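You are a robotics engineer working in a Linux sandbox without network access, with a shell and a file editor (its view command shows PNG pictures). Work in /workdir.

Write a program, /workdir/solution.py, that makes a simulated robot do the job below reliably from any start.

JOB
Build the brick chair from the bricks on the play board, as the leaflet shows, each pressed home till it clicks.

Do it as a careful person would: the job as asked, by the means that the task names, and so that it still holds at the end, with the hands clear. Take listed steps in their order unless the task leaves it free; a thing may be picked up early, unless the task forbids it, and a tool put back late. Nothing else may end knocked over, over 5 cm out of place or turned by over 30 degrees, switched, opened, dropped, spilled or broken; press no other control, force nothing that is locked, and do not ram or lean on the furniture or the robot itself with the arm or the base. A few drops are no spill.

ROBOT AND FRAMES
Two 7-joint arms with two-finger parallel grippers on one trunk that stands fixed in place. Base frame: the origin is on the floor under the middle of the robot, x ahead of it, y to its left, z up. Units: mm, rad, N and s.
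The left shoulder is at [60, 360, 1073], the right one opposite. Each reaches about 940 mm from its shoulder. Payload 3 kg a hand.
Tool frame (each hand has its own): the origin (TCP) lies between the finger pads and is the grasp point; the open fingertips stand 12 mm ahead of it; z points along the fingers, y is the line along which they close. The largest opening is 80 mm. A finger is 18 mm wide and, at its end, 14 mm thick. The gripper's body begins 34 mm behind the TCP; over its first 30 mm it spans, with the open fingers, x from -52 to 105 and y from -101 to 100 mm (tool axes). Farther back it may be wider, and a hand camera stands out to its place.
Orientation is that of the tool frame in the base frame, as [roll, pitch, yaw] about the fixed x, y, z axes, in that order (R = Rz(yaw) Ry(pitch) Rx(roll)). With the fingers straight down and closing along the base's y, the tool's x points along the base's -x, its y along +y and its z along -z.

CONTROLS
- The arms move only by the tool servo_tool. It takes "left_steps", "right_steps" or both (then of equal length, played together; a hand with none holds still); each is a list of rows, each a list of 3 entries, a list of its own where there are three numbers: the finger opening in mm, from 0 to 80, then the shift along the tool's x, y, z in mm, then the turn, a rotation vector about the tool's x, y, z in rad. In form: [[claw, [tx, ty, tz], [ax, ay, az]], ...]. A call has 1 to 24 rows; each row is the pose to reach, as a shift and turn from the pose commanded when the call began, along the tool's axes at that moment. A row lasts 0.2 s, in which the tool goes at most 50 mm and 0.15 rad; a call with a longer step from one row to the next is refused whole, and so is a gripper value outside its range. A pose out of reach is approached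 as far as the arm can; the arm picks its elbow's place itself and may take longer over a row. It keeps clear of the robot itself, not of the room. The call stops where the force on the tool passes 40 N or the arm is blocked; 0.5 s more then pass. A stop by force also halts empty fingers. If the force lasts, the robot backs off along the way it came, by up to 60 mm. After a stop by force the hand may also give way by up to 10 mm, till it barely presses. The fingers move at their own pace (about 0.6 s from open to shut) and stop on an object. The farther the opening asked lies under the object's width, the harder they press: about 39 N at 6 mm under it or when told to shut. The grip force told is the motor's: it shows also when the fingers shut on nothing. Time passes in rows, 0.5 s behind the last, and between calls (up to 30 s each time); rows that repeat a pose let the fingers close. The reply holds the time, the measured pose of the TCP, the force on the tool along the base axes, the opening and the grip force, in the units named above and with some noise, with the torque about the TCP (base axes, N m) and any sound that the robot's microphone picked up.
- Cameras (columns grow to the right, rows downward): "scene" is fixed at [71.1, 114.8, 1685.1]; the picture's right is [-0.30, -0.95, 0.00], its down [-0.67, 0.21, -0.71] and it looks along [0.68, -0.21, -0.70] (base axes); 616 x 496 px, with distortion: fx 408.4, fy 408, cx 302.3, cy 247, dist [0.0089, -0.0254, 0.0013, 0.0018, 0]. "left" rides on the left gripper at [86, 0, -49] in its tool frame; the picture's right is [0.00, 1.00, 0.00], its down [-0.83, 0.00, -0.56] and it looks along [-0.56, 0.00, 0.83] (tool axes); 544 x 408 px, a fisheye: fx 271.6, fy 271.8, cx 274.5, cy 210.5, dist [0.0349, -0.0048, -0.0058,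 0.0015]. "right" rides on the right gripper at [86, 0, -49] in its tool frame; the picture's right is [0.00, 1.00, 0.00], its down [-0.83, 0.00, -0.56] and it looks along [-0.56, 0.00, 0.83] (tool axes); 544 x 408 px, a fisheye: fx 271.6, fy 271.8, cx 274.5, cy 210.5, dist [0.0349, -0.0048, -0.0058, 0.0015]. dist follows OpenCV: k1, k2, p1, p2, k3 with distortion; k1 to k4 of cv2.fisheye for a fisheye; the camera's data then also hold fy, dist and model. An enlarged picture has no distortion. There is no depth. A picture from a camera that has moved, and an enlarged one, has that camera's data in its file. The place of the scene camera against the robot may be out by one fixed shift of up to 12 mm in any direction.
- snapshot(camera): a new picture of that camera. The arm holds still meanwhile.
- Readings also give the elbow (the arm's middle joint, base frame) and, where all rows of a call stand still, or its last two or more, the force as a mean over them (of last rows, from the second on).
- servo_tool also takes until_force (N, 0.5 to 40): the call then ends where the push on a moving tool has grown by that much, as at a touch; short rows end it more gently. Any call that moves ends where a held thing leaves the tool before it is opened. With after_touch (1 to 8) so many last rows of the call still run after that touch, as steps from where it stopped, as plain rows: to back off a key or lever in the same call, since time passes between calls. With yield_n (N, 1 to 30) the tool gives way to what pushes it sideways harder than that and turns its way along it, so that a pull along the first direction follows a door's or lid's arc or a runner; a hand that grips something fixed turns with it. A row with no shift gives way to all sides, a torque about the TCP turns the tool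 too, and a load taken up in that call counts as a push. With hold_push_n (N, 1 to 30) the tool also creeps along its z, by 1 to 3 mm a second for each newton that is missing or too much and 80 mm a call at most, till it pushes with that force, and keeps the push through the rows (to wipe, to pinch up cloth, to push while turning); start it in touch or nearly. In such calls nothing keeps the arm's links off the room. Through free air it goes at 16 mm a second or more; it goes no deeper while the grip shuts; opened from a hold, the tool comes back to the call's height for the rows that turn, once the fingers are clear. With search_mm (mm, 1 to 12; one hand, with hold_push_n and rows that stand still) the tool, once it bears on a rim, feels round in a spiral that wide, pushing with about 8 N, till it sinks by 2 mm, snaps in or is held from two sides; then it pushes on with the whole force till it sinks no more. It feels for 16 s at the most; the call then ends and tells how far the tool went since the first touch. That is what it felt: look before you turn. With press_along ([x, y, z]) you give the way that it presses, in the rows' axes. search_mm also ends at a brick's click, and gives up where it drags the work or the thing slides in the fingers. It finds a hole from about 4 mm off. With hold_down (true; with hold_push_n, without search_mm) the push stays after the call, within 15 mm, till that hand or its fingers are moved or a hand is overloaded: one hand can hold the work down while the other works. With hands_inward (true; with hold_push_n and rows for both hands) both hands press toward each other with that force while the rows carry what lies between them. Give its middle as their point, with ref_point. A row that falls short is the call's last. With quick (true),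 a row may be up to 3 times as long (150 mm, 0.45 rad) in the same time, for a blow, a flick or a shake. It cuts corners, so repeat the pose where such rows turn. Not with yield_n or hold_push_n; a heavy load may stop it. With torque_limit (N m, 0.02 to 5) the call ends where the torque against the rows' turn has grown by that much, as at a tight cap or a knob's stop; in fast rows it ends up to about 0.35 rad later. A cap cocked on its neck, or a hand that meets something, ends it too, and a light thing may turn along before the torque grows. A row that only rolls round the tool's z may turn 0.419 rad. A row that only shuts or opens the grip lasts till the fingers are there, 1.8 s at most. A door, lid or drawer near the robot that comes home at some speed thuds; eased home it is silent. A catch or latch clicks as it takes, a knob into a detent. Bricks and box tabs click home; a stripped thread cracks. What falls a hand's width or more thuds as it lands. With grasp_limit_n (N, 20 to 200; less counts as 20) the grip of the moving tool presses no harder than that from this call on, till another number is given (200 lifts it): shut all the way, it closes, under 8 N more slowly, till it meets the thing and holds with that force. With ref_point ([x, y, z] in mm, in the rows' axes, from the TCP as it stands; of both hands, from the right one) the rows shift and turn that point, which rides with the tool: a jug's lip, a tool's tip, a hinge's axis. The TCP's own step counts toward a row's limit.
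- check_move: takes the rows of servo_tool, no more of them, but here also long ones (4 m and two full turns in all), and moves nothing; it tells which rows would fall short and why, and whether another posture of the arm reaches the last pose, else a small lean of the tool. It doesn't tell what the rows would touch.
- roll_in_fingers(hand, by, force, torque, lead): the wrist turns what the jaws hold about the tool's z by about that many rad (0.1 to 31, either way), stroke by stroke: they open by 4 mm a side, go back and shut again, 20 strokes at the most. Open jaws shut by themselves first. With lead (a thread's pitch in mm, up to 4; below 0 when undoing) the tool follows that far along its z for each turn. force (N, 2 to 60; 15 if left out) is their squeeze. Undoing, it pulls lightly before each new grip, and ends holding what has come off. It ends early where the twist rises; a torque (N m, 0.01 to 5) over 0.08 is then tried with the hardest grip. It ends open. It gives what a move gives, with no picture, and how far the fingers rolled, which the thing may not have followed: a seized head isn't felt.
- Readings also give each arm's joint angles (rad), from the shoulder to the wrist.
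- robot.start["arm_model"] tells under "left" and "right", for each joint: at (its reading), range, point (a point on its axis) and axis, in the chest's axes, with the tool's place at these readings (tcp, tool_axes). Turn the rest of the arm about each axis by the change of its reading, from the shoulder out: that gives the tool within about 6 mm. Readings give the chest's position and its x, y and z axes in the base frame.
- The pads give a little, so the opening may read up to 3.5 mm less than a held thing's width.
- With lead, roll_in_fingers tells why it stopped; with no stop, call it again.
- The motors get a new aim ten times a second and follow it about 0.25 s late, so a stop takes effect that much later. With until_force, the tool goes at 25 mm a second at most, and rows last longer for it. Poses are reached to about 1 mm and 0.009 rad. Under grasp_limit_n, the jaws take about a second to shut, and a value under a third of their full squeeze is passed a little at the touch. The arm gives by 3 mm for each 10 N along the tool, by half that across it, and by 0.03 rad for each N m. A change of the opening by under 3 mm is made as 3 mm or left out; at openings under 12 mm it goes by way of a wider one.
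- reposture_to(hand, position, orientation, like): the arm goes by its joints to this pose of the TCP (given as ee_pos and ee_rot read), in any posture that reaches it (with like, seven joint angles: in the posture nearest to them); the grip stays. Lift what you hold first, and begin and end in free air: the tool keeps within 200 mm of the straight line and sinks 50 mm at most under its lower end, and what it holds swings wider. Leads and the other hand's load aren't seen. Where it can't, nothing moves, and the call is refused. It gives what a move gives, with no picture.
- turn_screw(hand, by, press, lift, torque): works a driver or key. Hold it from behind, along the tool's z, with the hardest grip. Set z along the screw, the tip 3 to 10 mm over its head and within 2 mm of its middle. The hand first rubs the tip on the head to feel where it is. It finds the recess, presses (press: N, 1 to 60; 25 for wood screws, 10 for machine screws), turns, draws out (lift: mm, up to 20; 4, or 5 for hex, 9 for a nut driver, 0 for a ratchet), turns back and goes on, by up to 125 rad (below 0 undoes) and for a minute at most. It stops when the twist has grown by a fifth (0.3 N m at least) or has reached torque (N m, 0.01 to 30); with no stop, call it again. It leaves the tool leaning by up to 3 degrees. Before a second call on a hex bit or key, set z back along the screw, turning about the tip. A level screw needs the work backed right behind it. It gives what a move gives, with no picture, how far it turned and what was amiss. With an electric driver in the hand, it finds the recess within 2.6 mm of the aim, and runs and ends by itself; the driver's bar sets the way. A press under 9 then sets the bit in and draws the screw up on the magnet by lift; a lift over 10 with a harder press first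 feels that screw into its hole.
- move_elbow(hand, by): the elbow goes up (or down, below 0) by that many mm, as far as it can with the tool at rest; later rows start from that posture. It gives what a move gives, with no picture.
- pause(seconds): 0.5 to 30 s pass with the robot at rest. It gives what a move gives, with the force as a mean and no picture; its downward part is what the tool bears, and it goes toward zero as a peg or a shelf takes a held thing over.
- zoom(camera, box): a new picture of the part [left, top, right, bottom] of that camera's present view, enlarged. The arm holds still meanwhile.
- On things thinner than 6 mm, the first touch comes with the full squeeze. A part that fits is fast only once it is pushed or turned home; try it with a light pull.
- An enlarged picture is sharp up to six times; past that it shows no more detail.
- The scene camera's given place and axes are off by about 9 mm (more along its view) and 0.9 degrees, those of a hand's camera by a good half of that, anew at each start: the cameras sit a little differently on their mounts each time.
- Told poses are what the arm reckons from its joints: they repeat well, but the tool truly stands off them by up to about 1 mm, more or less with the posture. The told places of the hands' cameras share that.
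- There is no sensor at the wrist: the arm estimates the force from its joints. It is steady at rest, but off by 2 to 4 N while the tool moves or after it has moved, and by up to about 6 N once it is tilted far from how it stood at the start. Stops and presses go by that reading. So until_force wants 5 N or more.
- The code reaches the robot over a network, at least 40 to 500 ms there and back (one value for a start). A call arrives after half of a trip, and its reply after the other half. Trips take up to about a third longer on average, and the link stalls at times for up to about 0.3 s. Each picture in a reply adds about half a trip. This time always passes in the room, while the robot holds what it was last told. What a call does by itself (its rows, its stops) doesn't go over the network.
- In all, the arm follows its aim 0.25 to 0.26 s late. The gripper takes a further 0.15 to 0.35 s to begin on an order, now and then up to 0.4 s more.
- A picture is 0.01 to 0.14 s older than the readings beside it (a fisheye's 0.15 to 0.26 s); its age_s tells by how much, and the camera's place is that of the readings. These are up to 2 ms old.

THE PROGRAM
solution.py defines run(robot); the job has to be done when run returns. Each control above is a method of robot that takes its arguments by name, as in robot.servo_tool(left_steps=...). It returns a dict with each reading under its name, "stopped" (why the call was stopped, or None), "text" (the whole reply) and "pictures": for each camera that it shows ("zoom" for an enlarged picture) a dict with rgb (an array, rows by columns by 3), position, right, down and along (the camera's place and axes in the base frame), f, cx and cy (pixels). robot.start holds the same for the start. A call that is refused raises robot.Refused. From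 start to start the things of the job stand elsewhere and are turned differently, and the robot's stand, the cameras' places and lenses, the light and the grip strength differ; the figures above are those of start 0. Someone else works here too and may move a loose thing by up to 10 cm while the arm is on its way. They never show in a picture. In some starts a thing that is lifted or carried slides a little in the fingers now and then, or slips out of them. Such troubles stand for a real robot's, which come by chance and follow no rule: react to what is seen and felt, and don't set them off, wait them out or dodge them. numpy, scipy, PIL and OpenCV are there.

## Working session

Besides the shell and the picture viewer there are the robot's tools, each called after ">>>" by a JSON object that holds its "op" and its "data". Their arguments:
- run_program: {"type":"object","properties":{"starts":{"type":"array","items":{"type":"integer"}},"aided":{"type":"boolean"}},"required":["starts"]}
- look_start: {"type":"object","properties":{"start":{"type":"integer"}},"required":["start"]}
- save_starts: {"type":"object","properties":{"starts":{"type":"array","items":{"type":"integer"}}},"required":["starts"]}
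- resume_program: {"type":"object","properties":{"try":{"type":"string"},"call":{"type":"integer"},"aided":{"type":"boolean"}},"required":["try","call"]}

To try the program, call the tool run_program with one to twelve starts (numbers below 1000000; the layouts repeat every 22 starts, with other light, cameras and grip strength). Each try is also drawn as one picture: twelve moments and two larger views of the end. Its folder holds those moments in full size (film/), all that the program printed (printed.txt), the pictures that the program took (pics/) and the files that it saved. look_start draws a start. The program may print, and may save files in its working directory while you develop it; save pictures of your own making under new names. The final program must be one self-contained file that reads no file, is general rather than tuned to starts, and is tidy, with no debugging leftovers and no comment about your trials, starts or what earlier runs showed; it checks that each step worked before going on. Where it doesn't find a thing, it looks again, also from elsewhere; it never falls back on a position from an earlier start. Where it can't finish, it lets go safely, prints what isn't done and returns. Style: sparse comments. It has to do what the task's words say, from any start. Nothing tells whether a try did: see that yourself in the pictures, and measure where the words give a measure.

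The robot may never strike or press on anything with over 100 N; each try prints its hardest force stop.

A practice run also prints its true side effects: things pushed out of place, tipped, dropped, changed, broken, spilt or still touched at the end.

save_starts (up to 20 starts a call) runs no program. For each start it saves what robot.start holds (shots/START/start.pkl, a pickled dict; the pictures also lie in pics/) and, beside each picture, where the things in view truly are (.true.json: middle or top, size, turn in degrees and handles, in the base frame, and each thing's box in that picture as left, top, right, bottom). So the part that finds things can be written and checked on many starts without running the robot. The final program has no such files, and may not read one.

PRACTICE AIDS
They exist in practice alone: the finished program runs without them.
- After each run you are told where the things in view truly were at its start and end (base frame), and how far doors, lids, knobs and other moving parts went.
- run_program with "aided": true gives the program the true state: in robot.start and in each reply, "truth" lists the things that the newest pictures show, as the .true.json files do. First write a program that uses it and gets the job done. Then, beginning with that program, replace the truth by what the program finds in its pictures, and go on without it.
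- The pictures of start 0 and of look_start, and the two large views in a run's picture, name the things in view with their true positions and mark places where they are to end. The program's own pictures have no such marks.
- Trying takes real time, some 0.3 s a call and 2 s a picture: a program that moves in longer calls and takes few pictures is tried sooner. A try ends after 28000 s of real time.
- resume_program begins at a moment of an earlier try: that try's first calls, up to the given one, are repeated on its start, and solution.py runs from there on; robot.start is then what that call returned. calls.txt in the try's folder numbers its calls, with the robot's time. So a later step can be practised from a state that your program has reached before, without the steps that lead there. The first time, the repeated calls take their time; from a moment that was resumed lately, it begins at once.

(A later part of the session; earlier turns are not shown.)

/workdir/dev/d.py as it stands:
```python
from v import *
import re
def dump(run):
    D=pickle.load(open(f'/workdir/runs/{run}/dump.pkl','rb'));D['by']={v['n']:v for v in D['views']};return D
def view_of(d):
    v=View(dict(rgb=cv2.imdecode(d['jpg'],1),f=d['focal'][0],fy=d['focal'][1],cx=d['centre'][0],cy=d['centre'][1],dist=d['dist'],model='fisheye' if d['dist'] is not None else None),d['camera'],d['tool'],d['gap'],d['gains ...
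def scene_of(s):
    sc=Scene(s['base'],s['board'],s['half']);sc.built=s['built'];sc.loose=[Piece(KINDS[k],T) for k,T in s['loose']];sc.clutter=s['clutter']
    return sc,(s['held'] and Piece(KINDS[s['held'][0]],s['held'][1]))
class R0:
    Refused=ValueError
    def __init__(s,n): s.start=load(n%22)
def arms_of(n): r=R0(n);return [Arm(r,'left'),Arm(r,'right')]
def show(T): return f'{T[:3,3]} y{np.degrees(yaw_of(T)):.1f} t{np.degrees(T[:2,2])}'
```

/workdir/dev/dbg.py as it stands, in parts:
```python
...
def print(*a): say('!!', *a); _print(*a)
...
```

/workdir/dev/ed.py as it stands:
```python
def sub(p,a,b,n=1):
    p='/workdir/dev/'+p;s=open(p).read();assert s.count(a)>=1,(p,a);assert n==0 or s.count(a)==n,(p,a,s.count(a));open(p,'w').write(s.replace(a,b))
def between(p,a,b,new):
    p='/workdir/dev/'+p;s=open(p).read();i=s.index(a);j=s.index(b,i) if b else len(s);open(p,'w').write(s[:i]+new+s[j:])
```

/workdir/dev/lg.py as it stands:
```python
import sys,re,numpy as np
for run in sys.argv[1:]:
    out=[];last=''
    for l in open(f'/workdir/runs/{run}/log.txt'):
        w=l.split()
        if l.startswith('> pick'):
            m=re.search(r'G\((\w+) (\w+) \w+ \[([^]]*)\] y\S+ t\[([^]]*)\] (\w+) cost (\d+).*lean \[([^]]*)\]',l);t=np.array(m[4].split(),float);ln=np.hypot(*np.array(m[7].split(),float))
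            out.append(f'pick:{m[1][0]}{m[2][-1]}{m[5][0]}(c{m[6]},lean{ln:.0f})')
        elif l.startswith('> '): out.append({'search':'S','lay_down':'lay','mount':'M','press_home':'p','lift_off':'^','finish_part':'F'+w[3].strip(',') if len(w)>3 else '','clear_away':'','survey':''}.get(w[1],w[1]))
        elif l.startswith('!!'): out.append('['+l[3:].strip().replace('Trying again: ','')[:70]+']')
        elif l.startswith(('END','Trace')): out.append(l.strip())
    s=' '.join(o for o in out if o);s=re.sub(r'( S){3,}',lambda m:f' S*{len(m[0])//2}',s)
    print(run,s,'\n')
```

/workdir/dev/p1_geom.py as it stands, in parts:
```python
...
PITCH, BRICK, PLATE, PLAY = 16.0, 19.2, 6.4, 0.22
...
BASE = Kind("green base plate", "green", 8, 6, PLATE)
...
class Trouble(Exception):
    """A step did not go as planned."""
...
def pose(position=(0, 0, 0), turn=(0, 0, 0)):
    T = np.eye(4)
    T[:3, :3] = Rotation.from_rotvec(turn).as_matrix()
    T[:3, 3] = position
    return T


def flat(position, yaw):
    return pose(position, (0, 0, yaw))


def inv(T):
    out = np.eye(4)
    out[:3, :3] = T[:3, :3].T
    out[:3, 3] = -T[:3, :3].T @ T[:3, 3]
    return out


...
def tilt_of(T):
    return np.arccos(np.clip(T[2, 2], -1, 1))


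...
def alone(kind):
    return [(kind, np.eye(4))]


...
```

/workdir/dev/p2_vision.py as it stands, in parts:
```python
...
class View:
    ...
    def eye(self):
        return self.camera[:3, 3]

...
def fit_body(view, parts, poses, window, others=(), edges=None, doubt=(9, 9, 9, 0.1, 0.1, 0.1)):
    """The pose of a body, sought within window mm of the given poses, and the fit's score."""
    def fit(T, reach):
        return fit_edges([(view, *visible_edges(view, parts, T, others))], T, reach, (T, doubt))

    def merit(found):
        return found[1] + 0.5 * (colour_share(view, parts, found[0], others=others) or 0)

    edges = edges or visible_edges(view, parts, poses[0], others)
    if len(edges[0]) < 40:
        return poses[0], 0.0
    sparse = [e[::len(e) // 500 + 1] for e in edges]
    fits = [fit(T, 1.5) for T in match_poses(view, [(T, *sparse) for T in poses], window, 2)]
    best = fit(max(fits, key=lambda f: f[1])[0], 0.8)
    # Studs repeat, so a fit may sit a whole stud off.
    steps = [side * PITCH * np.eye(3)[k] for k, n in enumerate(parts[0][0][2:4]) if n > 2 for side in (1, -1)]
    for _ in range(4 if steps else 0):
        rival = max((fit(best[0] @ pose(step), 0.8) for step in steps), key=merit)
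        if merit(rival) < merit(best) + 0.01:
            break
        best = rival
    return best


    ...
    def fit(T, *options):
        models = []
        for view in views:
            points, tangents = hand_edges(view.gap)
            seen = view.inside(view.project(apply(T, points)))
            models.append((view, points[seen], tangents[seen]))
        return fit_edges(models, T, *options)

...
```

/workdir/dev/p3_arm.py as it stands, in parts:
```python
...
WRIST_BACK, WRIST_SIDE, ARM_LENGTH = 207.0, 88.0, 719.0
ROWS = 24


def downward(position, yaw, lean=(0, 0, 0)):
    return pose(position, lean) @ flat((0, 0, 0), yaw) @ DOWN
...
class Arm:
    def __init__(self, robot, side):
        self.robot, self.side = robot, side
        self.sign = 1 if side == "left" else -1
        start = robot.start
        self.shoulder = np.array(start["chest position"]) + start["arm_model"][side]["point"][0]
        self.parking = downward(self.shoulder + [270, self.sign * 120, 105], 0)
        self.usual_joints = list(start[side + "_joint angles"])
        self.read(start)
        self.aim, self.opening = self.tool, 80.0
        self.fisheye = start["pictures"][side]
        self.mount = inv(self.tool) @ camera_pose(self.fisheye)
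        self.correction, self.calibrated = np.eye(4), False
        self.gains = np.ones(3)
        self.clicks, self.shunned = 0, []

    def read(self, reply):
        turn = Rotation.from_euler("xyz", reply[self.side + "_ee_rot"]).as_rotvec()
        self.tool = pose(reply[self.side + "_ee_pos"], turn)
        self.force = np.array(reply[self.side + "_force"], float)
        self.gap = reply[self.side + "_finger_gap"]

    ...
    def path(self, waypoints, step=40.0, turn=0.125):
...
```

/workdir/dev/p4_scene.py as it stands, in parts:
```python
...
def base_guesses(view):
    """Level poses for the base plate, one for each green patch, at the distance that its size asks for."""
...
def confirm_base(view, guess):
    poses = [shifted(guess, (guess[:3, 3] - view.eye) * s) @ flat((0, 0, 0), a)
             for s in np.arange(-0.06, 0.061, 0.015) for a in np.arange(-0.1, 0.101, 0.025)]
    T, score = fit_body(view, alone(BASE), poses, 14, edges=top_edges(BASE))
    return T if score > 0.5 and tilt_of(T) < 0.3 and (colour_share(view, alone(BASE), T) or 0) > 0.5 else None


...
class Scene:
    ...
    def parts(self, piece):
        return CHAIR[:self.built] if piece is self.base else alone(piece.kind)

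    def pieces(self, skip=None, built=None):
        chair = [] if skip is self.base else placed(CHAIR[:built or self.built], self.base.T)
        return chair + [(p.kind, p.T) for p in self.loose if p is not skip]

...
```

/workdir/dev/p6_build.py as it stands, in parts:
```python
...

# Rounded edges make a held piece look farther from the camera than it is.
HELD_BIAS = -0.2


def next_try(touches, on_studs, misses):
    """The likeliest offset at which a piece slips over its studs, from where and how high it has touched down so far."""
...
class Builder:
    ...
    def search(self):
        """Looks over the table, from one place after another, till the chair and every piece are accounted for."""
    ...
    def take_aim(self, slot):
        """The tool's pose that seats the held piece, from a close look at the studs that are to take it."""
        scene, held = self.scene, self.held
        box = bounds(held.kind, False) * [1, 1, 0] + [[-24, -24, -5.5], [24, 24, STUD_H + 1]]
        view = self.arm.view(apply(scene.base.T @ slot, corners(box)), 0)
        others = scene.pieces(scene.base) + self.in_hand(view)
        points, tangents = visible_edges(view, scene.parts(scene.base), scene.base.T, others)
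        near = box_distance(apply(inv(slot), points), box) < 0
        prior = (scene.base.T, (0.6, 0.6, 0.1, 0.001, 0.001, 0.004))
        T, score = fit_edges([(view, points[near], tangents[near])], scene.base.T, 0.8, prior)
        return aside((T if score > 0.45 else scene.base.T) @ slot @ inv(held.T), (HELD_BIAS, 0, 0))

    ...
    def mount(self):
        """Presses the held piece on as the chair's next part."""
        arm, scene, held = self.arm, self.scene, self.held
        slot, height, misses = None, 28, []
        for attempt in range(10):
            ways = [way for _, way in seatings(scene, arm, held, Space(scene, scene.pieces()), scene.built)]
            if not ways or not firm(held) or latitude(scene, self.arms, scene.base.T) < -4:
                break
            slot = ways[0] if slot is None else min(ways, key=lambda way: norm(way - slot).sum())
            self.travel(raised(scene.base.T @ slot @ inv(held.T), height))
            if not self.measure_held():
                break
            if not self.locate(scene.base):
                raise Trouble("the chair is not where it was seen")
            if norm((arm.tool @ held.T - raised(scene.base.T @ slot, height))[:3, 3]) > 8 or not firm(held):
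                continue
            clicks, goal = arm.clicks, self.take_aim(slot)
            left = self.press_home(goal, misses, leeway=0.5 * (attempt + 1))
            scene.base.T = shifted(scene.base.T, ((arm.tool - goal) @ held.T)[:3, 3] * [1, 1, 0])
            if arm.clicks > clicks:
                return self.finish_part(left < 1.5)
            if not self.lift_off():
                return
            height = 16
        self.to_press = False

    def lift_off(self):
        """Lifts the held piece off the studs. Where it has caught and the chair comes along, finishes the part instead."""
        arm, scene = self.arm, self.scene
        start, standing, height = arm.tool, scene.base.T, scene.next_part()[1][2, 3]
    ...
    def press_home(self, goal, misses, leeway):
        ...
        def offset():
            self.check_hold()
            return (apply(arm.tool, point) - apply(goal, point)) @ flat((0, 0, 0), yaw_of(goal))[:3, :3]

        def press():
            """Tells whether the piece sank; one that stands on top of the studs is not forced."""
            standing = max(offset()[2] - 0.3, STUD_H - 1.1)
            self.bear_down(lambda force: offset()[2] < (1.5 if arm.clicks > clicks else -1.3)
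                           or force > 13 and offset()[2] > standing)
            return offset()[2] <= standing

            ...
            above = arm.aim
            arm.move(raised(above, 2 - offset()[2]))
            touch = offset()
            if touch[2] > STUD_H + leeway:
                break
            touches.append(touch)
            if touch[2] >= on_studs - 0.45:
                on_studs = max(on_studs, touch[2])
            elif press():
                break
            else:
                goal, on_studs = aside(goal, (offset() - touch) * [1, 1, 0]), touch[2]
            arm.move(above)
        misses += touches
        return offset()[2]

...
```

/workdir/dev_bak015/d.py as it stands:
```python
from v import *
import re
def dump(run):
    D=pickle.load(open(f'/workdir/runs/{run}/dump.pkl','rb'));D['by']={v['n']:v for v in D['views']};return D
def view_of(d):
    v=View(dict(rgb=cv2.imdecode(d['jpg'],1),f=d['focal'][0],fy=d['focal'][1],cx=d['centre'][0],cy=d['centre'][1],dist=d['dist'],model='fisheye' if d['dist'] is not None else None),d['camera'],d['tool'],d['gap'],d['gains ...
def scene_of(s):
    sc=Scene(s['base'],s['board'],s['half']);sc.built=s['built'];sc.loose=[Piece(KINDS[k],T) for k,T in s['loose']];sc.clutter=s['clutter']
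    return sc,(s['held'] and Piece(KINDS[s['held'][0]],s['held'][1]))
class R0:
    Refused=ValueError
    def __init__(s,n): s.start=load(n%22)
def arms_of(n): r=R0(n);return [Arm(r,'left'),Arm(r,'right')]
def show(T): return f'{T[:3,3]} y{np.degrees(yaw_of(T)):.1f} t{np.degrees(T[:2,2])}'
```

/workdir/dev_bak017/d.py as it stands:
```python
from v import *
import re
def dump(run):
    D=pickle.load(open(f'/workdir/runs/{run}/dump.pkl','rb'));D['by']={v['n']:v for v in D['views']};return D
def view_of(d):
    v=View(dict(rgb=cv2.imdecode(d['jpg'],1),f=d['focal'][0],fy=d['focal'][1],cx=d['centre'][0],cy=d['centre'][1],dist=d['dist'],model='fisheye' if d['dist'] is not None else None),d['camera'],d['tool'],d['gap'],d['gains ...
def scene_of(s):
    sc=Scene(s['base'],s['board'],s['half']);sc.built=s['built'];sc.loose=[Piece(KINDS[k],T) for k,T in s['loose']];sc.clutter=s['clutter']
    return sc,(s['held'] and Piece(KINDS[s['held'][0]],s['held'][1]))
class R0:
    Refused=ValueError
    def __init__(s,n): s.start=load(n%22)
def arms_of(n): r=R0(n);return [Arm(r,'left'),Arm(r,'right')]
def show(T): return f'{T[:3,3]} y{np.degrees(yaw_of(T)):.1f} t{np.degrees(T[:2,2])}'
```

```bash
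cd /workdir/dev; cat > ps6.py <<'EOF'
import re,sys,glob,numpy as np,collections
for pat in sys.argv[1:]:
    C=collections.Counter();S=[];calls=[]
    for f in sorted(glob.glob(f'/workdir/runs/{pat}_*/log.txt')):
        if '019_start63' in f: continue
        P=collections.defaultdict(list);cur=None;arm={}
        for l in open(f):
            if l.startswith('> press_home'): cur=[]
            elif l.startswith('PRESS') and cur is not None: P[int(l.split()[1])].append(cur);cur=None
            elif cur is not None and 'REL' in l:
                F=np.array(re.search(r'F\[([^\]]*)\]',l)[1].split(),float);R=np.array(re.search(r'REL \[([^\]]*)\]',l)[1].split(),float)
                cur.append((F[2],*R,'click' in l,l.split()[1]))
        for b,atts in P.items():
            C[len(atts)]+=1;calls.append(sum(map(len,atts)))
            if len(atts)>2:
                S.append(f'{f.split("/")[3]} p{b} {atts[0][0][5]}\n'+'\n'.join('     '+' '.join(f'({c[i][1]:.1f},{c[i][2]:.1f}){c[i][3]:.1f}' for i in range(1,len(c)) if c[i][3]<5.6 and c[i-1][3]>5.6)+f' end ({c[-1][1]:.1f},{c[-1][2]:.1f}){c[-1][3]:.1f} F{max(x[0] for x in c):.0f}'+(' OK' if any(x[4] for x in c) else '') for c in atts))
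    print(pat,sorted(C.items()),np.mean(calls).round(1));print('\n'.join(S))
EOF
python3 ps6.py 019; python3 ps4.py 017
```

```text
019 [(1, 119), (2, 20), (3, 6), (4, 1), (5, 3), (6, 2), (7, 2), (10, 1)] 18.8
019_start100 p10 l
     (-0.1,-0.3)4.0 (0.3,-0.4)4.2 (-0.2,0.1)4.0 (0.6,0.2)4.3 end (0.9,0.4)6.0 F6
     (-0.2,0.3)4.0 (-1.2,-0.2)4.2 (0.1,-0.2)4.1 (1.0,-0.8)4.2 end (1.1,-0.5)6.4 F6
     (-1.5,0.1)4.1 (-1.8,0.1)4.3 (-1.5,0.1)4.3 (-0.9,-0.4)4.2 end (-0.7,-0.0)6.3 F4
     (0.5,-0.0)4.2 (-0.6,-0.3)4.1 (-0.9,0.8)4.2 (0.1,0.1)4.2 end (-0.0,0.3)6.0 F5
     (0.2,0.8)4.3 (-1.1,0.2)4.3 (0.8,-0.1)4.3 (-0.2,-0.8)3.5 end (-0.6,-0.9)0.2 F10 OK
019_start100 p14 l
     (-0.1,0.2)4.5 (0.5,-0.8)4.1 (0.8,0.0)4.3 (-1.0,-0.9)4.2 end (-1.1,-0.7)6.2 F7
     (-0.1,0.1)4.0 (-0.1,0.1)4.2 (0.0,-0.1)4.0 (-0.8,-0.4)3.9 end (-0.8,-0.2)5.8 F6
     (0.0,0.3)4.1 (-0.8,0.0)4.0 (0.2,-0.4)4.0 (0.5,-0.5)4.0 end (0.6,-0.4)6.2 F5
     (0.5,-0.2)4.0 (-1.0,-0.0)4.4 (1.4,-0.2)3.7 end (1.4,-0.3)-0.1 F23 OK
019_start103 p12 l
     (0.0,-0.1)4.0 (-0.9,-0.3)3.8 (0.2,-1.1)4.1 (-1.0,0.2)4.1 end (-0.9,0.2)6.9 F16
     (0.0,0.7)4.0 (-1.0,-0.3)3.7 (0.4,-0.4)4.0 (-0.4,-1.4)4.0 end (-0.7,-1.3)5.9 F16
     (-0.6,0.0)4.0 (0.5,-0.7)4.0 (0.3,-0.1)4.1 (1.6,-0.1)3.2 end (1.8,-0.6)-0.2 F10 OK
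019_start104 p6 l
     (0.0,-0.3)3.9 (-0.7,0.5)3.5 (0.1,-1.6)3.6 (-0.2,-1.1)3.6 end (0.0,-0.3)6.7 F17
     (-0.1,-0.2)3.7 end (0.7,-2.0)2.2 F35
     (0.6,0.5)3.6 (-0.3,-1.7)3.7 (-0.6,-1.4)3.8 (1.1,-1.7)3.8 end (0.9,-1.4)6.3 F19
     (1.2,-0.5)3.5 (0.8,-0.5)3.3 (1.1,-1.4)3.7 (0.3,-0.4)3.5 end (0.3,-0.2)6.5 F17
     (0.2,-0.5)3.5 (0.5,-1.6)3.3 (-0.1,-1.1)3.4 (0.8,-0.7)3.7 end (0.7,-0.5)6.5 F19
     (0.3,-0.3)3.5 (-1.2,-1.1)2.9 end (-0.8,-2.1)-0.6 F20 OK
019_start105 p5 l
     (-0.0,-0.3)4.0 (0.2,0.0)3.9 (-1.1,0.0)3.9 (-0.4,0.4)3.7 end (-0.1,0.5)6.7 F20
     (-1.0,-0.4)3.8 end (-0.0,-2.4)-0.6 F28
     (0.4,-0.1)4.3 (-0.9,-0.1)4.3 (0.2,0.3)4.1 (-0.5,-0.5)4.3 end (-0.6,-0.5)6.1 F4
     (0.8,0.3)4.0 (-0.4,-0.8)3.9 (0.7,-1.3)3.9 (0.9,-0.1)4.1 end (0.7,-0.1)6.2 F4
     (-0.5,0.4)3.9 (0.1,-0.7)4.1 (0.5,0.4)3.8 (0.1,-1.9)3.9 end (0.1,-1.5)6.3 F19
     (0.6,1.2)3.1 end (0.7,-0.3)-0.2 F26 OK
019_start105 p9 l
     (-0.5,-0.4)3.9 (-0.7,-0.7)3.8 (0.0,-0.7)3.8 (0.7,-0.2)3.9 end (0.9,-0.3)6.5 F18
     (0.1,0.2)3.9 (-1.1,0.1)3.7 (-0.4,-0.8)3.5 (0.7,-1.0)3.6 end (0.7,-1.0)6.4 F20
     (-1.6,-0.0)4.0 (0.4,0.5)3.8 (-0.1,-0.9)4.0 (-1.2,-0.5)4.2 end (-1.5,-0.8)6.6 F20
     (-0.4,0.5)3.9 (0.5,-0.8)4.1 (-0.9,-0.6)3.9 (0.3,-1.3)3.8 end (-0.5,-1.0)5.7 F16
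     (0.6,-0.3)4.1 (-1.1,-0.5)3.9 (-0.2,1.4)3.0 end (-0.3,0.5)-0.4 F13 OK
019_start106 p9 l
     (-0.5,-0.9)3.7 (0.2,-1.4)3.8 (0.5,-0.3)3.7 (0.3,-0.4)3.7 end (0.4,-0.4)6.7 F16
     (-0.6,-0.7)4.0 (-0.2,-0.0)4.0 (0.4,-0.9)4.0 (1.1,-0.4)4.1 end (1.0,-0.1)6.4 F3
     (0.0,-0.0)4.3 (-0.1,-0.2)4.2 (-0.5,-0.5)4.1 (-1.1,0.3)3.4 end (-0.9,-0.4)-0.2 F10 OK
019_start107 p12 r
     (0.0,0.0)4.2 (-0.7,0.4)4.1 (0.4,-0.1)3.9 (-0.8,-0.4)4.1 end (-0.3,-1.0)6.2 F3
     (-0.2,-0.0)4.1 (0.2,0.8)4.3 (1.3,0.8)4.1 (1.5,-0.0)4.3 end (1.4,-0.2)6.7 F2
     (0.5,0.3)4.3 (-0.2,-0.8)4.3 (0.8,-0.4)4.0 (-0.4,0.4)4.0 end (-0.3,0.2)6.1 F3
     (-0.4,-0.6)4.2 (-0.2,-0.5)4.0 (1.0,0.0)3.9 (-0.3,0.1)4.0 end (-0.2,-0.0)6.7 F3
     (0.3,-0.3)4.1 (-0.8,0.1)2.9 end (-1.0,0.7)-0.0 F9 OK
019_start108 p3 l
     (0.2,-0.1)4.6 (-0.6,0.5)4.4 (-0.0,-0.7)4.6 (-0.8,-0.2)4.2 end (-0.7,-0.1)6.3 F6
     (-0.4,-0.3)4.3 (0.3,0.3)5.3 (1.1,-0.5)4.3 (0.8,-0.1)4.1 end (0.9,-0.2)6.2 F6
     (-0.2,-0.0)4.2 (0.7,0.7)3.5 end (0.5,-0.8)-0.1 F12 OK
019_start108 p8 l
      end (-0.5,-2.0)6.0 F6
     (0.7,-0.9)4.3 (-0.2,0.2)4.2 (0.1,-0.1)4.3 (-0.7,-0.8)4.3 end (-0.6,-0.7)6.1 F6
     (-0.4,-0.5)4.3 (-0.3,-0.8)4.4 (0.3,1.0)3.3 end (0.1,-1.7)-0.0 F19 OK
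019_start109 p2 r
     (-0.6,0.7)4.2 (0.1,-0.1)4.1 (-0.6,0.6)4.2 (-0.8,-0.2)4.2 end (-0.6,-0.5)7.1 F5
     (0.0,0.9)4.6 (0.0,0.2)4.6 (-0.3,-0.0)4.5 (0.9,-0.3)4.8 end (1.0,-0.1)6.6 F6
     (0.1,0.5)4.6 (-0.7,0.1)4.4 (-1.0,-0.2)4.7 (-0.1,-0.8)4.5 end (0.3,-1.4)6.6 F5
     (-0.5,0.8)4.2 (-0.0,0.1)4.4 (0.7,0.1)4.5 (-0.6,-0.7)4.5 end (0.4,-1.4)6.3 F5
     (-0.2,-0.2)4.2 (-0.2,0.1)4.5 (-0.1,-0.3)4.3 (0.4,0.5)4.2 end (0.7,0.3)6.4 F5
     (-0.0,-0.9)4.2 (0.9,-0.7)4.4 (0.3,0.8)4.0 (0.5,0.7)4.4 end (0.9,-0.2)6.4 F6
     (0.4,-0.4)4.5 (0.8,0.5)4.7 (1.3,0.1)4.5 (-0.9,0.5)3.4 end (-1.5,0.8)0.2 F12 OK
019_start109 p6 l
     (0.2,-0.5)3.8 (-0.2,-0.4)3.6 (-0.6,-0.5)3.8 (0.8,-0.9)3.8 end (0.9,-0.3)6.8 F17
     (-0.1,0.7)3.7 (0.9,-1.7)3.8 (-0.7,-2.4)3.8 (-0.1,-1.9)3.7 end (-0.3,-1.1)6.8 F17
     (-0.7,0.2)3.7 (0.2,-1.5)3.7 (0.7,-0.6)3.8 (-0.0,-0.1)3.8 end (-0.1,-0.3)6.6 F16
     (0.3,-1.2)3.9 (0.5,-0.5)4.0 (-0.8,-0.1)3.8 (0.8,-0.1)3.8 end (0.9,-0.2)6.6 F16
     (-0.7,0.4)3.8 (0.2,-3.0)3.9 (0.9,-2.3)4.2 (1.9,-2.8)3.8 end (1.9,-1.7)6.9 F19
     (0.2,0.1)3.6 (1.1,-1.0)3.8 (-0.7,-2.4)3.6 (-0.8,-1.4)3.5 end (-0.9,-1.2)6.8 F20
     (0.6,-0.7)4.1 (0.3,0.2)4.1 (-0.8,-0.4)4.2 (0.8,-0.1)4.3 end (0.9,-0.2)6.8 F4
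     (-1.1,-0.1)3.7 (-1.4,-0.7)3.5 (-0.6,-0.0)3.6 (1.4,-0.3)3.6 end (1.3,-0.3)6.5 F16
     (0.4,0.7)3.8 (0.8,-2.4)3.9 (-0.2,-2.8)3.8 (-0.1,-2.2)3.7 end (0.1,-1.8)6.0 F19
     (1.4,-0.4)4.1 (-0.4,0.6)3.3 end (0.1,-1.1)0.0 F22 OK
019_start109 p7 r
     (0.4,0.1)4.2 (0.1,0.4)4.3 (-0.2,0.2)4.3 (-0.5,-0.1)4.3 end (-0.6,-0.0)6.4 F4
     (-0.3,0.2)4.1 (0.9,-0.2)4.2 (0.9,0.2)4.3 (0.1,-0.4)4.2 end (0.2,-0.5)7.0 F6
     (-0.9,-0.1)4.1 (0.1,-0.5)4.0 (0.6,0.9)4.0 (-0.3,0.8)3.3 end (-0.1,1.8)0.1 F20 OK
019_start66 p3 l
     (-0.4,-0.8)3.5 (-0.4,-1.0)3.5 (-0.6,0.1)3.5 (-0.1,-0.8)3.6 end (0.2,-0.3)6.3 F16
     (0.1,-0.3)3.6 (0.3,-0.3)3.8 (-1.0,-1.2)3.8 (-0.2,-0.6)3.6 end (-0.1,-0.5)6.7 F16
     (0.7,0.6)3.4 (-1.1,-1.6)3.5 (-2.5,-0.8)2.5 end (-2.1,-1.8)-0.6 F22 OK
019_start66 p4 l
     (-0.4,-0.7)3.8 (-0.8,-0.5)3.7 (-0.2,-1.2)3.5 (-0.4,-1.0)3.4 end (-0.2,-0.4)6.5 F23
     (0.1,-0.5)3.6 (-0.8,-0.1)3.6 (-0.5,0.3)3.3 (0.0,-1.1)3.7 end (0.4,-1.3)6.3 F22
     (0.4,-0.4)3.6 (0.7,-0.8)3.8 (0.2,0.0)3.7 (0.2,0.2)3.6 end (0.2,0.0)6.5 F18
     (1.0,-0.7)3.7 (-0.1,-0.5)3.7 (0.6,-0.9)3.8 (-0.5,-1.2)3.6 end (-0.6,-1.3)5.7 F19
     (0.9,0.8)3.7 end (0.3,-0.9)2.9 F34
     (-0.6,-0.2)3.5 (0.4,-0.1)3.6 (-0.8,-0.4)3.6 (0.9,0.3)3.7 end (1.4,0.1)6.6 F17
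     (-1.6,-0.4)2.6 end (-1.8,-0.7)-1.1 F13 OK
017 172 calls/press 16.1 [(('sp', ''), 3), (('sp', 'no'), 19), ((1, ''), 98), ((2, ''), 24), ((2, 'no'), 1), ((3, ''), 11), ((4, ''), 4), ((5, ''), 12)]
```

```bash
cd /workdir/dev; cat > ps7.py <<'EOF'
import re,sys,glob,numpy as np,collections
for f in sorted(glob.glob(f'/workdir/runs/{sys.argv[1]}_*/log.txt')):
    if '019_start63' in f: continue
    P=collections.defaultdict(list);cur=None
    for l in open(f):
        if l.startswith('> press_home'): cur=[]
        elif l.startswith('PRESS') and cur is not None: P[int(l.split()[1])].append(cur);cur=None
        elif cur is not None and 'REL' in l:
            F=np.array(re.search(r'F\[([^\]]*)\]',l)[1].split(),float);R=np.array(re.search(r'REL \[([^\]]*)\]',l)[1].split(),float);rot=np.array(re.search(r'rot \[([^\]]*)\]',l)[1].split(),float)
            cur.append((F[2],*R,'click' in l,l.split()[1],rot))
    o={'l':[],'r':[]}
    for b,atts in P.items():
        T=[[c[i] for i in range(1,len(c)) if c[i][3]<5.6 and c[i-1][3]>5.6] for c in atts];n=sum(map(len,T))
        if T[-1]: t=T[-1][-1];o[t[5]].append(f'p{b}:{n}({t[1]:.1f},{t[2]:.1f})')
    for k in o: print(f.split('/')[3][9:],k,' '.join(o[k]))
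EOF
python3 ps7.py 019
```

```text
100 l p1:5(0.3,-0.4) p2:1(0.2,-0.6) p3:2(-1.2,-1.5) p4:6(-0.9,-0.7) p5:1(-0.5,-0.9) p7:8(1.7,-0.9) p8:1(0.5,-0.4) p10:20(-0.2,-0.8) p11:9(0.9,-0.5) p12:6(-0.6,-1.5) p14:15(1.4,-0.2)
100 r p6:2(-0.2,-1.0) p9:1(-0.3,0.3) p13:1(-0.9,-0.4)
101 l p4:3(-0.2,0.6) p13:1(-0.3,-0.0)
101 r p1:1(-0.2,0.2) p2:4(-0.4,0.1) p3:1(-0.1,0.2) p5:4(0.2,-0.2) p6:1(-0.2,0.4) p7:1(-0.3,0.3) p8:1(0.1,-0.0) p9:2(-0.8,0.0) p10:5(-0.7,0.6) p11:1(-0.2,0.1) p12:2(-0.8,0.0) p14:1(0.4,-0.2)
102 l p3:1(-0.1,-0.7) p4:1(-0.2,-0.1) p7:2(0.1,0.1) p8:3(-0.1,0.6) p11:2(-0.4,0.1) p12:1(0.1,0.2) p13:1(0.5,0.3) p14:2(-0.1,-0.0)
102 r p1:1(-0.7,0.0) p2:1(-0.5,0.1) p5:1(-0.3,0.2) p6:1(-0.4,0.3) p9:2(-0.5,1.0) p10:1(0.2,-0.0)
103 l p1:1(0.5,-0.3) p2:1(-0.0,-0.3) p3:2(-0.0,-1.1) p5:1(-0.0,-0.5) p6:1(-0.1,0.4) p7:3(-0.5,-1.3) p8:5(0.6,-0.7) p9:1(0.1,0.1) p12:12(1.6,-0.1) p13:4(-0.6,-0.5) p14:3(-0.2,-0.7)
103 r p4:1(-0.4,0.1) p10:1(-0.2,0.0) p11:2(0.6,0.8)
104 l p4:4(-1.4,0.1) p6:19(-1.2,-1.1) p7:1(0.1,0.4) p8:1(0.0,-0.1) p13:3(-0.6,0.2) p14:1(-0.4,0.0)
104 r p1:2(-1.3,-0.2) p2:6(-0.3,-0.2) p3:5(-0.4,0.3) p5:1(0.2,-0.0) p9:2(-0.5,-0.4) p10:7(-1.0,-0.0) p11:2(0.2,0.2) p12:2(0.0,-0.1)
105 l p3:1(-0.5,-0.1) p4:1(-0.1,-0.1) p5:18(0.6,1.2) p7:1(0.1,0.5) p8:1(-0.2,0.1) p9:19(-0.2,1.4) p11:1(-0.1,0.2) p14:3(-0.4,0.6)
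105 r p1:2(-0.9,0.1) p2:1(0.1,-0.1) p6:1(-0.4,-0.2) p10:1(-0.2,-0.1) p12:1(-0.2,0.5) p13:2(-0.5,-0.5)
106 l p1:1(-0.1,0.2) p2:2(-0.4,0.4) p5:7(-0.7,0.3) p6:8(-0.1,0.6) p7:1(0.5,0.1) p8:1(-0.8,-0.0) p9:12(-1.1,0.3) p11:1(0.0,0.2) p13:1(-0.4,0.8) p14:1(-0.4,0.3)
106 r p3:5(-0.3,0.2) p4:1(0.1,0.1) p10:1(0.5,-0.0) p12:2(-0.9,0.4)
107 l p4:1(-0.3,0.2) p8:1(-0.6,0.2)
107 r p1:5(-0.5,-0.4) p2:4(-0.3,-0.2) p3:1(-0.6,-0.4) p5:1(0.5,-0.3) p6:2(-0.4,-0.1) p7:1(0.2,-0.2) p9:1(-0.1,-0.2) p10:1(-0.8,-0.2) p11:6(-0.6,-0.6) p12:18(-0.8,0.1) p13:2(-0.7,-0.1) p14:1(-0.1,-0.3)
108 l p3:10(0.7,0.7) p7:7(0.3,0.6) p8:7(0.3,1.0)
108 r p1:2(-0.2,-0.0) p2:1(-0.1,0.1) p4:1(-0.0,0.2) p5:2(0.2,0.3) p6:1(0.2,0.1) p9:1(-0.6,0.2) p10:4(-0.1,0.3) p11:1(-0.0,0.1) p12:1(-0.2,-0.1) p13:1(-0.5,-0.1) p14:1(0.1,-0.4)
109 l p6:38(-0.4,0.6) p13:1(-0.2,1.0)
109 r p1:1(-0.6,0.5) p2:28(-0.9,0.5) p3:1(0.1,0.1) p4:5(-0.7,0.2) p5:3(-0.5,0.2) p7:12(-0.3,0.8) p8:1(-0.0,0.8) p9:5(-0.8,0.4) p10:1(-0.7,0.1) p11:8(0.7,0.9) p12:1(0.1,0.1) p14:1(-0.1,0.3)
66 l p3:11(-2.5,-0.8) p4:22(-1.6,-0.4) p5:4(-0.8,-0.6) p7:1(-0.3,-0.1) p8:1(0.0,0.5) p11:3(-0.8,1.3) p12:7(-1.4,-0.5) p14:1(-0.4,0.4)
66 r p1:2(-0.5,0.5) p2:1(-0.3,0.7) p6:1(-0.1,0.0) p9:1(-0.1,-0.2) p10:1(-0.5,0.2) p13:1(-0.4,0.1)
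```

```bash
cd /workdir/dev; cat > /tmp/e.py <<'EOF'
import sys; sys.path.insert(0,'/workdir/dev')
from ed import *
sub('p2_vision.py','''    # Studs repeat, so a fit may sit a whole stud off.
    steps = [side * PITCH * np.eye(3)[k] for k, n in enumerate(parts[0][0][2:4]) if n > 2 for side in (1, -1)]
    for _ in range(4 if steps else 0):
        rival = max((fit(best[0] @ pose(step), 0.8) for step in steps), key=merit)
''','''    # Studs repeat, so a fit may sit a whole stud off, or crosswise on the bare base plate.
    steps = [pose(side * PITCH * np.eye(3)[k]) for k, n in enumerate(parts[0][0][2:4]) if n > 2 for side in (1, -1)]
    if [kind for kind, _ in parts] == [BASE]:
        steps += [flat((x, y, 0), np.pi / 2) for x, y in itertools.product((PITCH, -PITCH), repeat=2)]
    for _ in range(4 if steps else 0):
        rival = max((fit(best[0] @ step, 0.8) for step in steps), key=merit)
''')
sub('p4_scene.py','return T if score > 0.5 and tilt_of(T) < 0.3','return T if score > 0.6 and tilt_of(T) < 0.3')
sub('p3_arm.py','''        self.clicks, self.shunned = 0, []
''','''        self.clicks, self.shunned = 0, []
        self.bias = np.array([HELD_BIAS, 0, 0])
''')
sub('p3_arm.py','''ROWS = 24
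''','''ROWS = 24
# Rounded edges make a held piece look farther from the camera than it is.
HELD_BIAS = -0.4
''')
sub('p6_build.py','''# Rounded edges make a held piece look farther from the camera than it is.
HELD_BIAS = -0.2


''','')
sub('p6_build.py','@ slot @ inv(held.T), (HELD_BIAS, 0, 0))','@ slot @ inv(held.T), self.arm.bias)')
sub('p6_build.py','''            elif press():
                break
''','''            elif press():
                # Where a piece went home tells how this arm's camera errs.
                arm.bias += 0.4 * np.clip([*touch[:2], offset()[2]], -1, 1) * (arm.clicks > clicks)
                break
''')
sub('p6_build.py','''            height = 16
        self.to_press = False
''','''            height = 16
        else:
            self.to_press, self.unsure_at = False, scene.base.T[:3, 3]
            raise Trouble(f"the {held.kind.name} does not slip over its studs")
        self.to_press = False
''')
EOF
python3 /tmp/e.py; ./mk.sh; export OMP_NUM_THREADS=1; cat > t38.py <<'EOF'
from d import *
for run in ('019_start63','017_start63','019_start107','019_start100'):
    D=dump(run);L=open(f'/workdir/runs/{run}/log.txt').read()
    for n in re.findall(r'fit #(\d+) confirm_base',L):
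        i=[k for k,v in enumerate(D['views']) if v['n']==int(n)][0];z=view_of(D['views'][i]);w=[view_of(v) for v in D['views'][:i] if v['dist'] is not None][-1]
        for g in base_guesses(w):
            t=time.time();T=confirm_base(z,g);print(run,n,show(g),T is not None and show(T),round(time.time()-t,1))
D=dump('019_start63');d=D['by'][165];v=view_of(d);sc,h=scene_of(d['state']);T,s=fit_body(v,alone(BASE),[sc.base.T],10,sc.pieces(sc.base));print(show(T),s)
EOF
python3 t38.py; cat sf.py
```

```text
019_start63 24 [1007.72  -78.21  719.33] y167.7 t[0. 0.] [908.1  -62.92 786.86] y-105.5 t[ 0.21 -0.05] 0.8
017_start63 24 [1004.69  -77.24  721.52] y167.7 t[0. 0.] [908.2  -62.85 786.73] y-105.4 t[ 0.21 -0.05] 0.5
019_start107 24 [1018.92  -81.87  710.58] y168.7 t[0. 0.] False 0.8
019_start107 32 [901.46 -60.34 793.78] y74.4 t[0. 0.] [907.42 -64.67 787.96] y74.4 t[ 0.23 -0.  ] 0.4
019_start100 24 [600.33 -59.57 799.27] y116.6 t[0. 0.] [610.45 -66.06 788.54] y117.2 t[0.3  0.08] 0.4
[ 716.65 -127.93  789.23] y-103.7 t[0.06 0.35] 0.701496478745598
from t17 import *
ims=[]
for f in sys.argv[1:]:
    n,st=pickle.load(open(f,'rb'));sc,_=scene_of(st);im=top(sc,span=900,c=(680,0));cv2.putText(im,f[10:-4]+' '+CHAIR[sc.built][0].name,(5,510),0,.5,(255,255,255));ims.append(im)
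    A=arms_of(n)
    for p in sc.loose:
        if p.kind is CHAIR[sc.built][0]: print(f,show(p.T),[round(float(a.reach(downward(middle(p.kind,p.T)+5*UP,0,l*unit(np.cross(p.T[:3,3]-a.shoulder,UP)))))) for a in A for l in (0,.4,.75)])
sheet(ims,3,scale=0.8)
```

```bash
cd /workdir/dev; export OMP_NUM_THREADS=1; (python3 sim.py new 'range(100,124)' > /tmp/s3.txt 2>&1 &) ; python3 sf.py /tmp/fail_moved_21.pkl; python3 lg.py 019_start101 019_start103 019_start105 019_start106 019_start107; grep -n "stopped\|passe" /workdir/runs/019_start10[159]/log.txt | grep -v until_force | cut -c1-260
```

```text
/tmp/fail_moved_21.pkl [870.93 157.15 777.34] y98.9 t[ 0.13 -0.64] [-33, 33, 61, -158, -91, -61]
019_start101 S slide pick:b2r(c10,lean0) M p F1 pick:b2r(c25,lean9) M p F2 pick:b2r(c40,lean17) M p F3 pick:b2l(c29,lean9) M p F4 slide pick:r6l(c23,lean11) lay pick:y8r(c11,lean0) [the fingers did not get round the yellow 2x8 brick] S pick:y8r(c23,lean0) lay pick:y8r(c3,lean0) M p F5 pick:y8r(c4,lean1) M p F6 pick:r6r(c17,lean0) M p F7 pick:r6l(c52,lean17) [the fingers did not get round the red 2x6 plate] S pick:r6l(c16,lean0) lay pick:r6l(c52,lean17) M lay pick:r6r(c21,lean0) M p F8 pick:y2r(c14,lean9) M p F9 pick:y2r(c16,lean17) M p ^ p F10 pick:o6r(c4,lean0) M p F11 pick:y2r(c16,lean8) M p F12 pick:y2l(c24,lean9) M p F13 pick:o6r(c16,lean1) M p F14 [The chair is built.] END built 15 cpu 89 wall 1249 

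019_start103 S pick:b2l(c6,lean1) M p F1 pick:b2l(c9,lean1) M p F2 pick:b2l(c12,lean21) M p F3 pick:b2r(c26,lean8) M p F4 pick:y8l(c57,lean19) [the yellow 2x8 brick is no longer between the fingers] S pick:y8l(c40,lean9) lay pick:y8l(c5,lean0) lay pick:y2l(c47,lean26) lay [the yellow 2x2 brick is no longer between the fingers] S pick:r6l(c28,lean14) lay pick:y8l(c3,lean0) M p F5 pick:o6r(c1,lean0) lay pick:y8l(c14,lean0) M p F6 pick:r6l(c6,lean0) M p F7 pick:r6l(c4,lean0) M p ^ p F8 pick:y2l(c13,lean0) M p F9 pick:y2r(c18,lean0) M p F10 pick:o6r(c19,lean0) [the orange 2x6 plate lies less handy than it seemed] pick:o6r(c23,lean0) lay pick:o6r(c11,lean8) M p F11 pick:y2l(c24,lean13) M p ^ p ^ p F12 pick:y2l(c49,lean12) lay pick:y2l(c17,lean0) M p F13 pick:o6l(c2,lean0) M p F14 [The chair is built.] END built 15 cpu 82 wall 1400 

019_start105 S pick:b2r(c11,lean1) M p F1 pick:b2r(c6,lean0) M p F2 pick:b2l(c14,lean0) M p F3 pick:b2l(c7,lean0) M p F4 pick:y8l(c17,lean9) [the yellow 2x8 brick is no longer between the fingers] S pick:y8l(c17,lean1) M p ^ p ^ p ^ p ^ p ^ p F5 pick:y8r(c28,lean0) M p F6 pick:r6l(c16,lean2) M p F7 pick:r6l(c12,lean1) M p F8 pick:y2l(c2,lean0) M p ^ p ^ p ^ p ^ p F9 pick:y2r(c12,lean0) M p F10 pick:o6l(c23,lean0) M p F11 pick:y2r(c11,lean0) M p F12 pick:y2r(c3,lean0) M p F13 pick:o6l(c12,lean0) M p F14 [The chair is built.] END built 15 cpu 73 wall 1416 

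019_start106 S pick:b2l(c3,lean0) M p F1 pick:b2l(c10,lean0) M p F2 pick:b2r(c27,lean9) M p ^ p F3 pick:y8l(c12,lean0) lay pick:b2r(c41,lean26) lay pick:b2r(c13,lean9) M p F4 slide pick:y8l(c38,lean12) lay pick:y2l(c101,lean35) [the yellow 2x2 brick lies less handy than it seemed] pick:y8l(c7,lean0) lay pick:y2l(c58,lean34) lay pick:y8l(c5,lean0) M p ^ p F5 pick:y8l(c4,lean0) M p ^ p F6 pick:r6l(c5,lean1) M p F7 pick:y2l(c93,lean9) lay [the yellow 2x2 brick is no longer between the fingers] S pick:y2l(c41,lean19) lay pick:r6l(c10,lean1) M p F8 pick:y2l(c11,lean0) M p ^ p ^ p F9 pick:y2r(c19,lean0) M p F10 pick:o6l(c13,lean0) M p F11 pick:y2r(c23,lean9) M p F12 pick:y2l(c43,lean17) M p F13 pick:o6l(c2,lean0) M p F14 [The chair is built.] END built 15 cpu 87 wall 1599 

019_start107 S slide pick:y8l(c2,lean0) lay slide pick:o6r(c7,lean1) lay slide pick:b2r(c1,lean0) M p ^ p F1 pick:b2r(c3,lean1) M p F2 pick:b2r(c17,lean9) M p F3 pick:b2l(c27,lean8) M p F4 pick:y8r(c15,lean0) M p F5 pick:y8r(c19,lean18) M p F6 pick:r6r(c27,lean1) M p F7 pick:r6l(c49,lean17) M p F8 pick:y2r(c20,lean1) M p F9 pick:y2r(c19,lean9) M p F10 pick:o6r(c35,lean17) [the orange 2x6 plate lies less handy than it seemed] pick:o6l(c27,lean0) [the fingers did not get round the orange 2x6 plate] S pick:o6r(c47,lean17) M p ^ p F11 pick:y2l(c8,lean1) lay pick:y2r(c43,lean17) M p ^ p ^ p ^ p ^ p F12 pick:y2r(c28,lean26) lay pick:y2r(c20,lean9) M p F13 pick:o6r(c8,lean0) M p F14 [The chair is built.] END built 15 cpu 90 wall 1416 

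/workdir/runs/019_start101/log.txt:238:    #239 l servo t267.1 [478.7  -8.4 811.9] F[-2.2 -0.7  3.7] g10.0 rows 5 err [-2.29 -0.72  1.1 ] 7 {'hold_push_n': 8, 'press_along': [-0.0019999986666670707, 0.007592565454140157, 0.9999691760025194]}  stopped in row 5 
/workdir/runs/019_start105/log.txt:185:    #208 l servo t224.4 [751.9 156.6 848.7] F[-0.2  0.3 -1.1] g5.1 rows 4 err [-0.3 -0.5  0.4] 1   stopped in row 4 (left hand): the held thing left the tool; the commanded pose is now the measured one 
/workdir/runs/019_start105/log.txt:242:    #272 l servo t291.1 [604.8 -51.8 832.7] F[0.  2.8 2.9] g31.2 rows 2 err [ 1.66 -1.12 12.99] 6 REL [-0.02 -2.36 -0.62] rot [ 1.  3. -5.]   stopped in row 2 (left hand): the force on the tool passed its limit at 40 N (t
/workdir/runs/019_start109/log.txt:141:    #164 r servo t176.0 [ 598.7 -176.4  818.6] F[ 0.2 -1.1  0.2] g30.8 rows 2 err [-0.03 -0.27  2.33] 7 REL [ 0.91 -0.32  4.79] rot [2. 6. 2.]   stopped in row 2 (right hand): the force on the tool passed its limit at 40 
```

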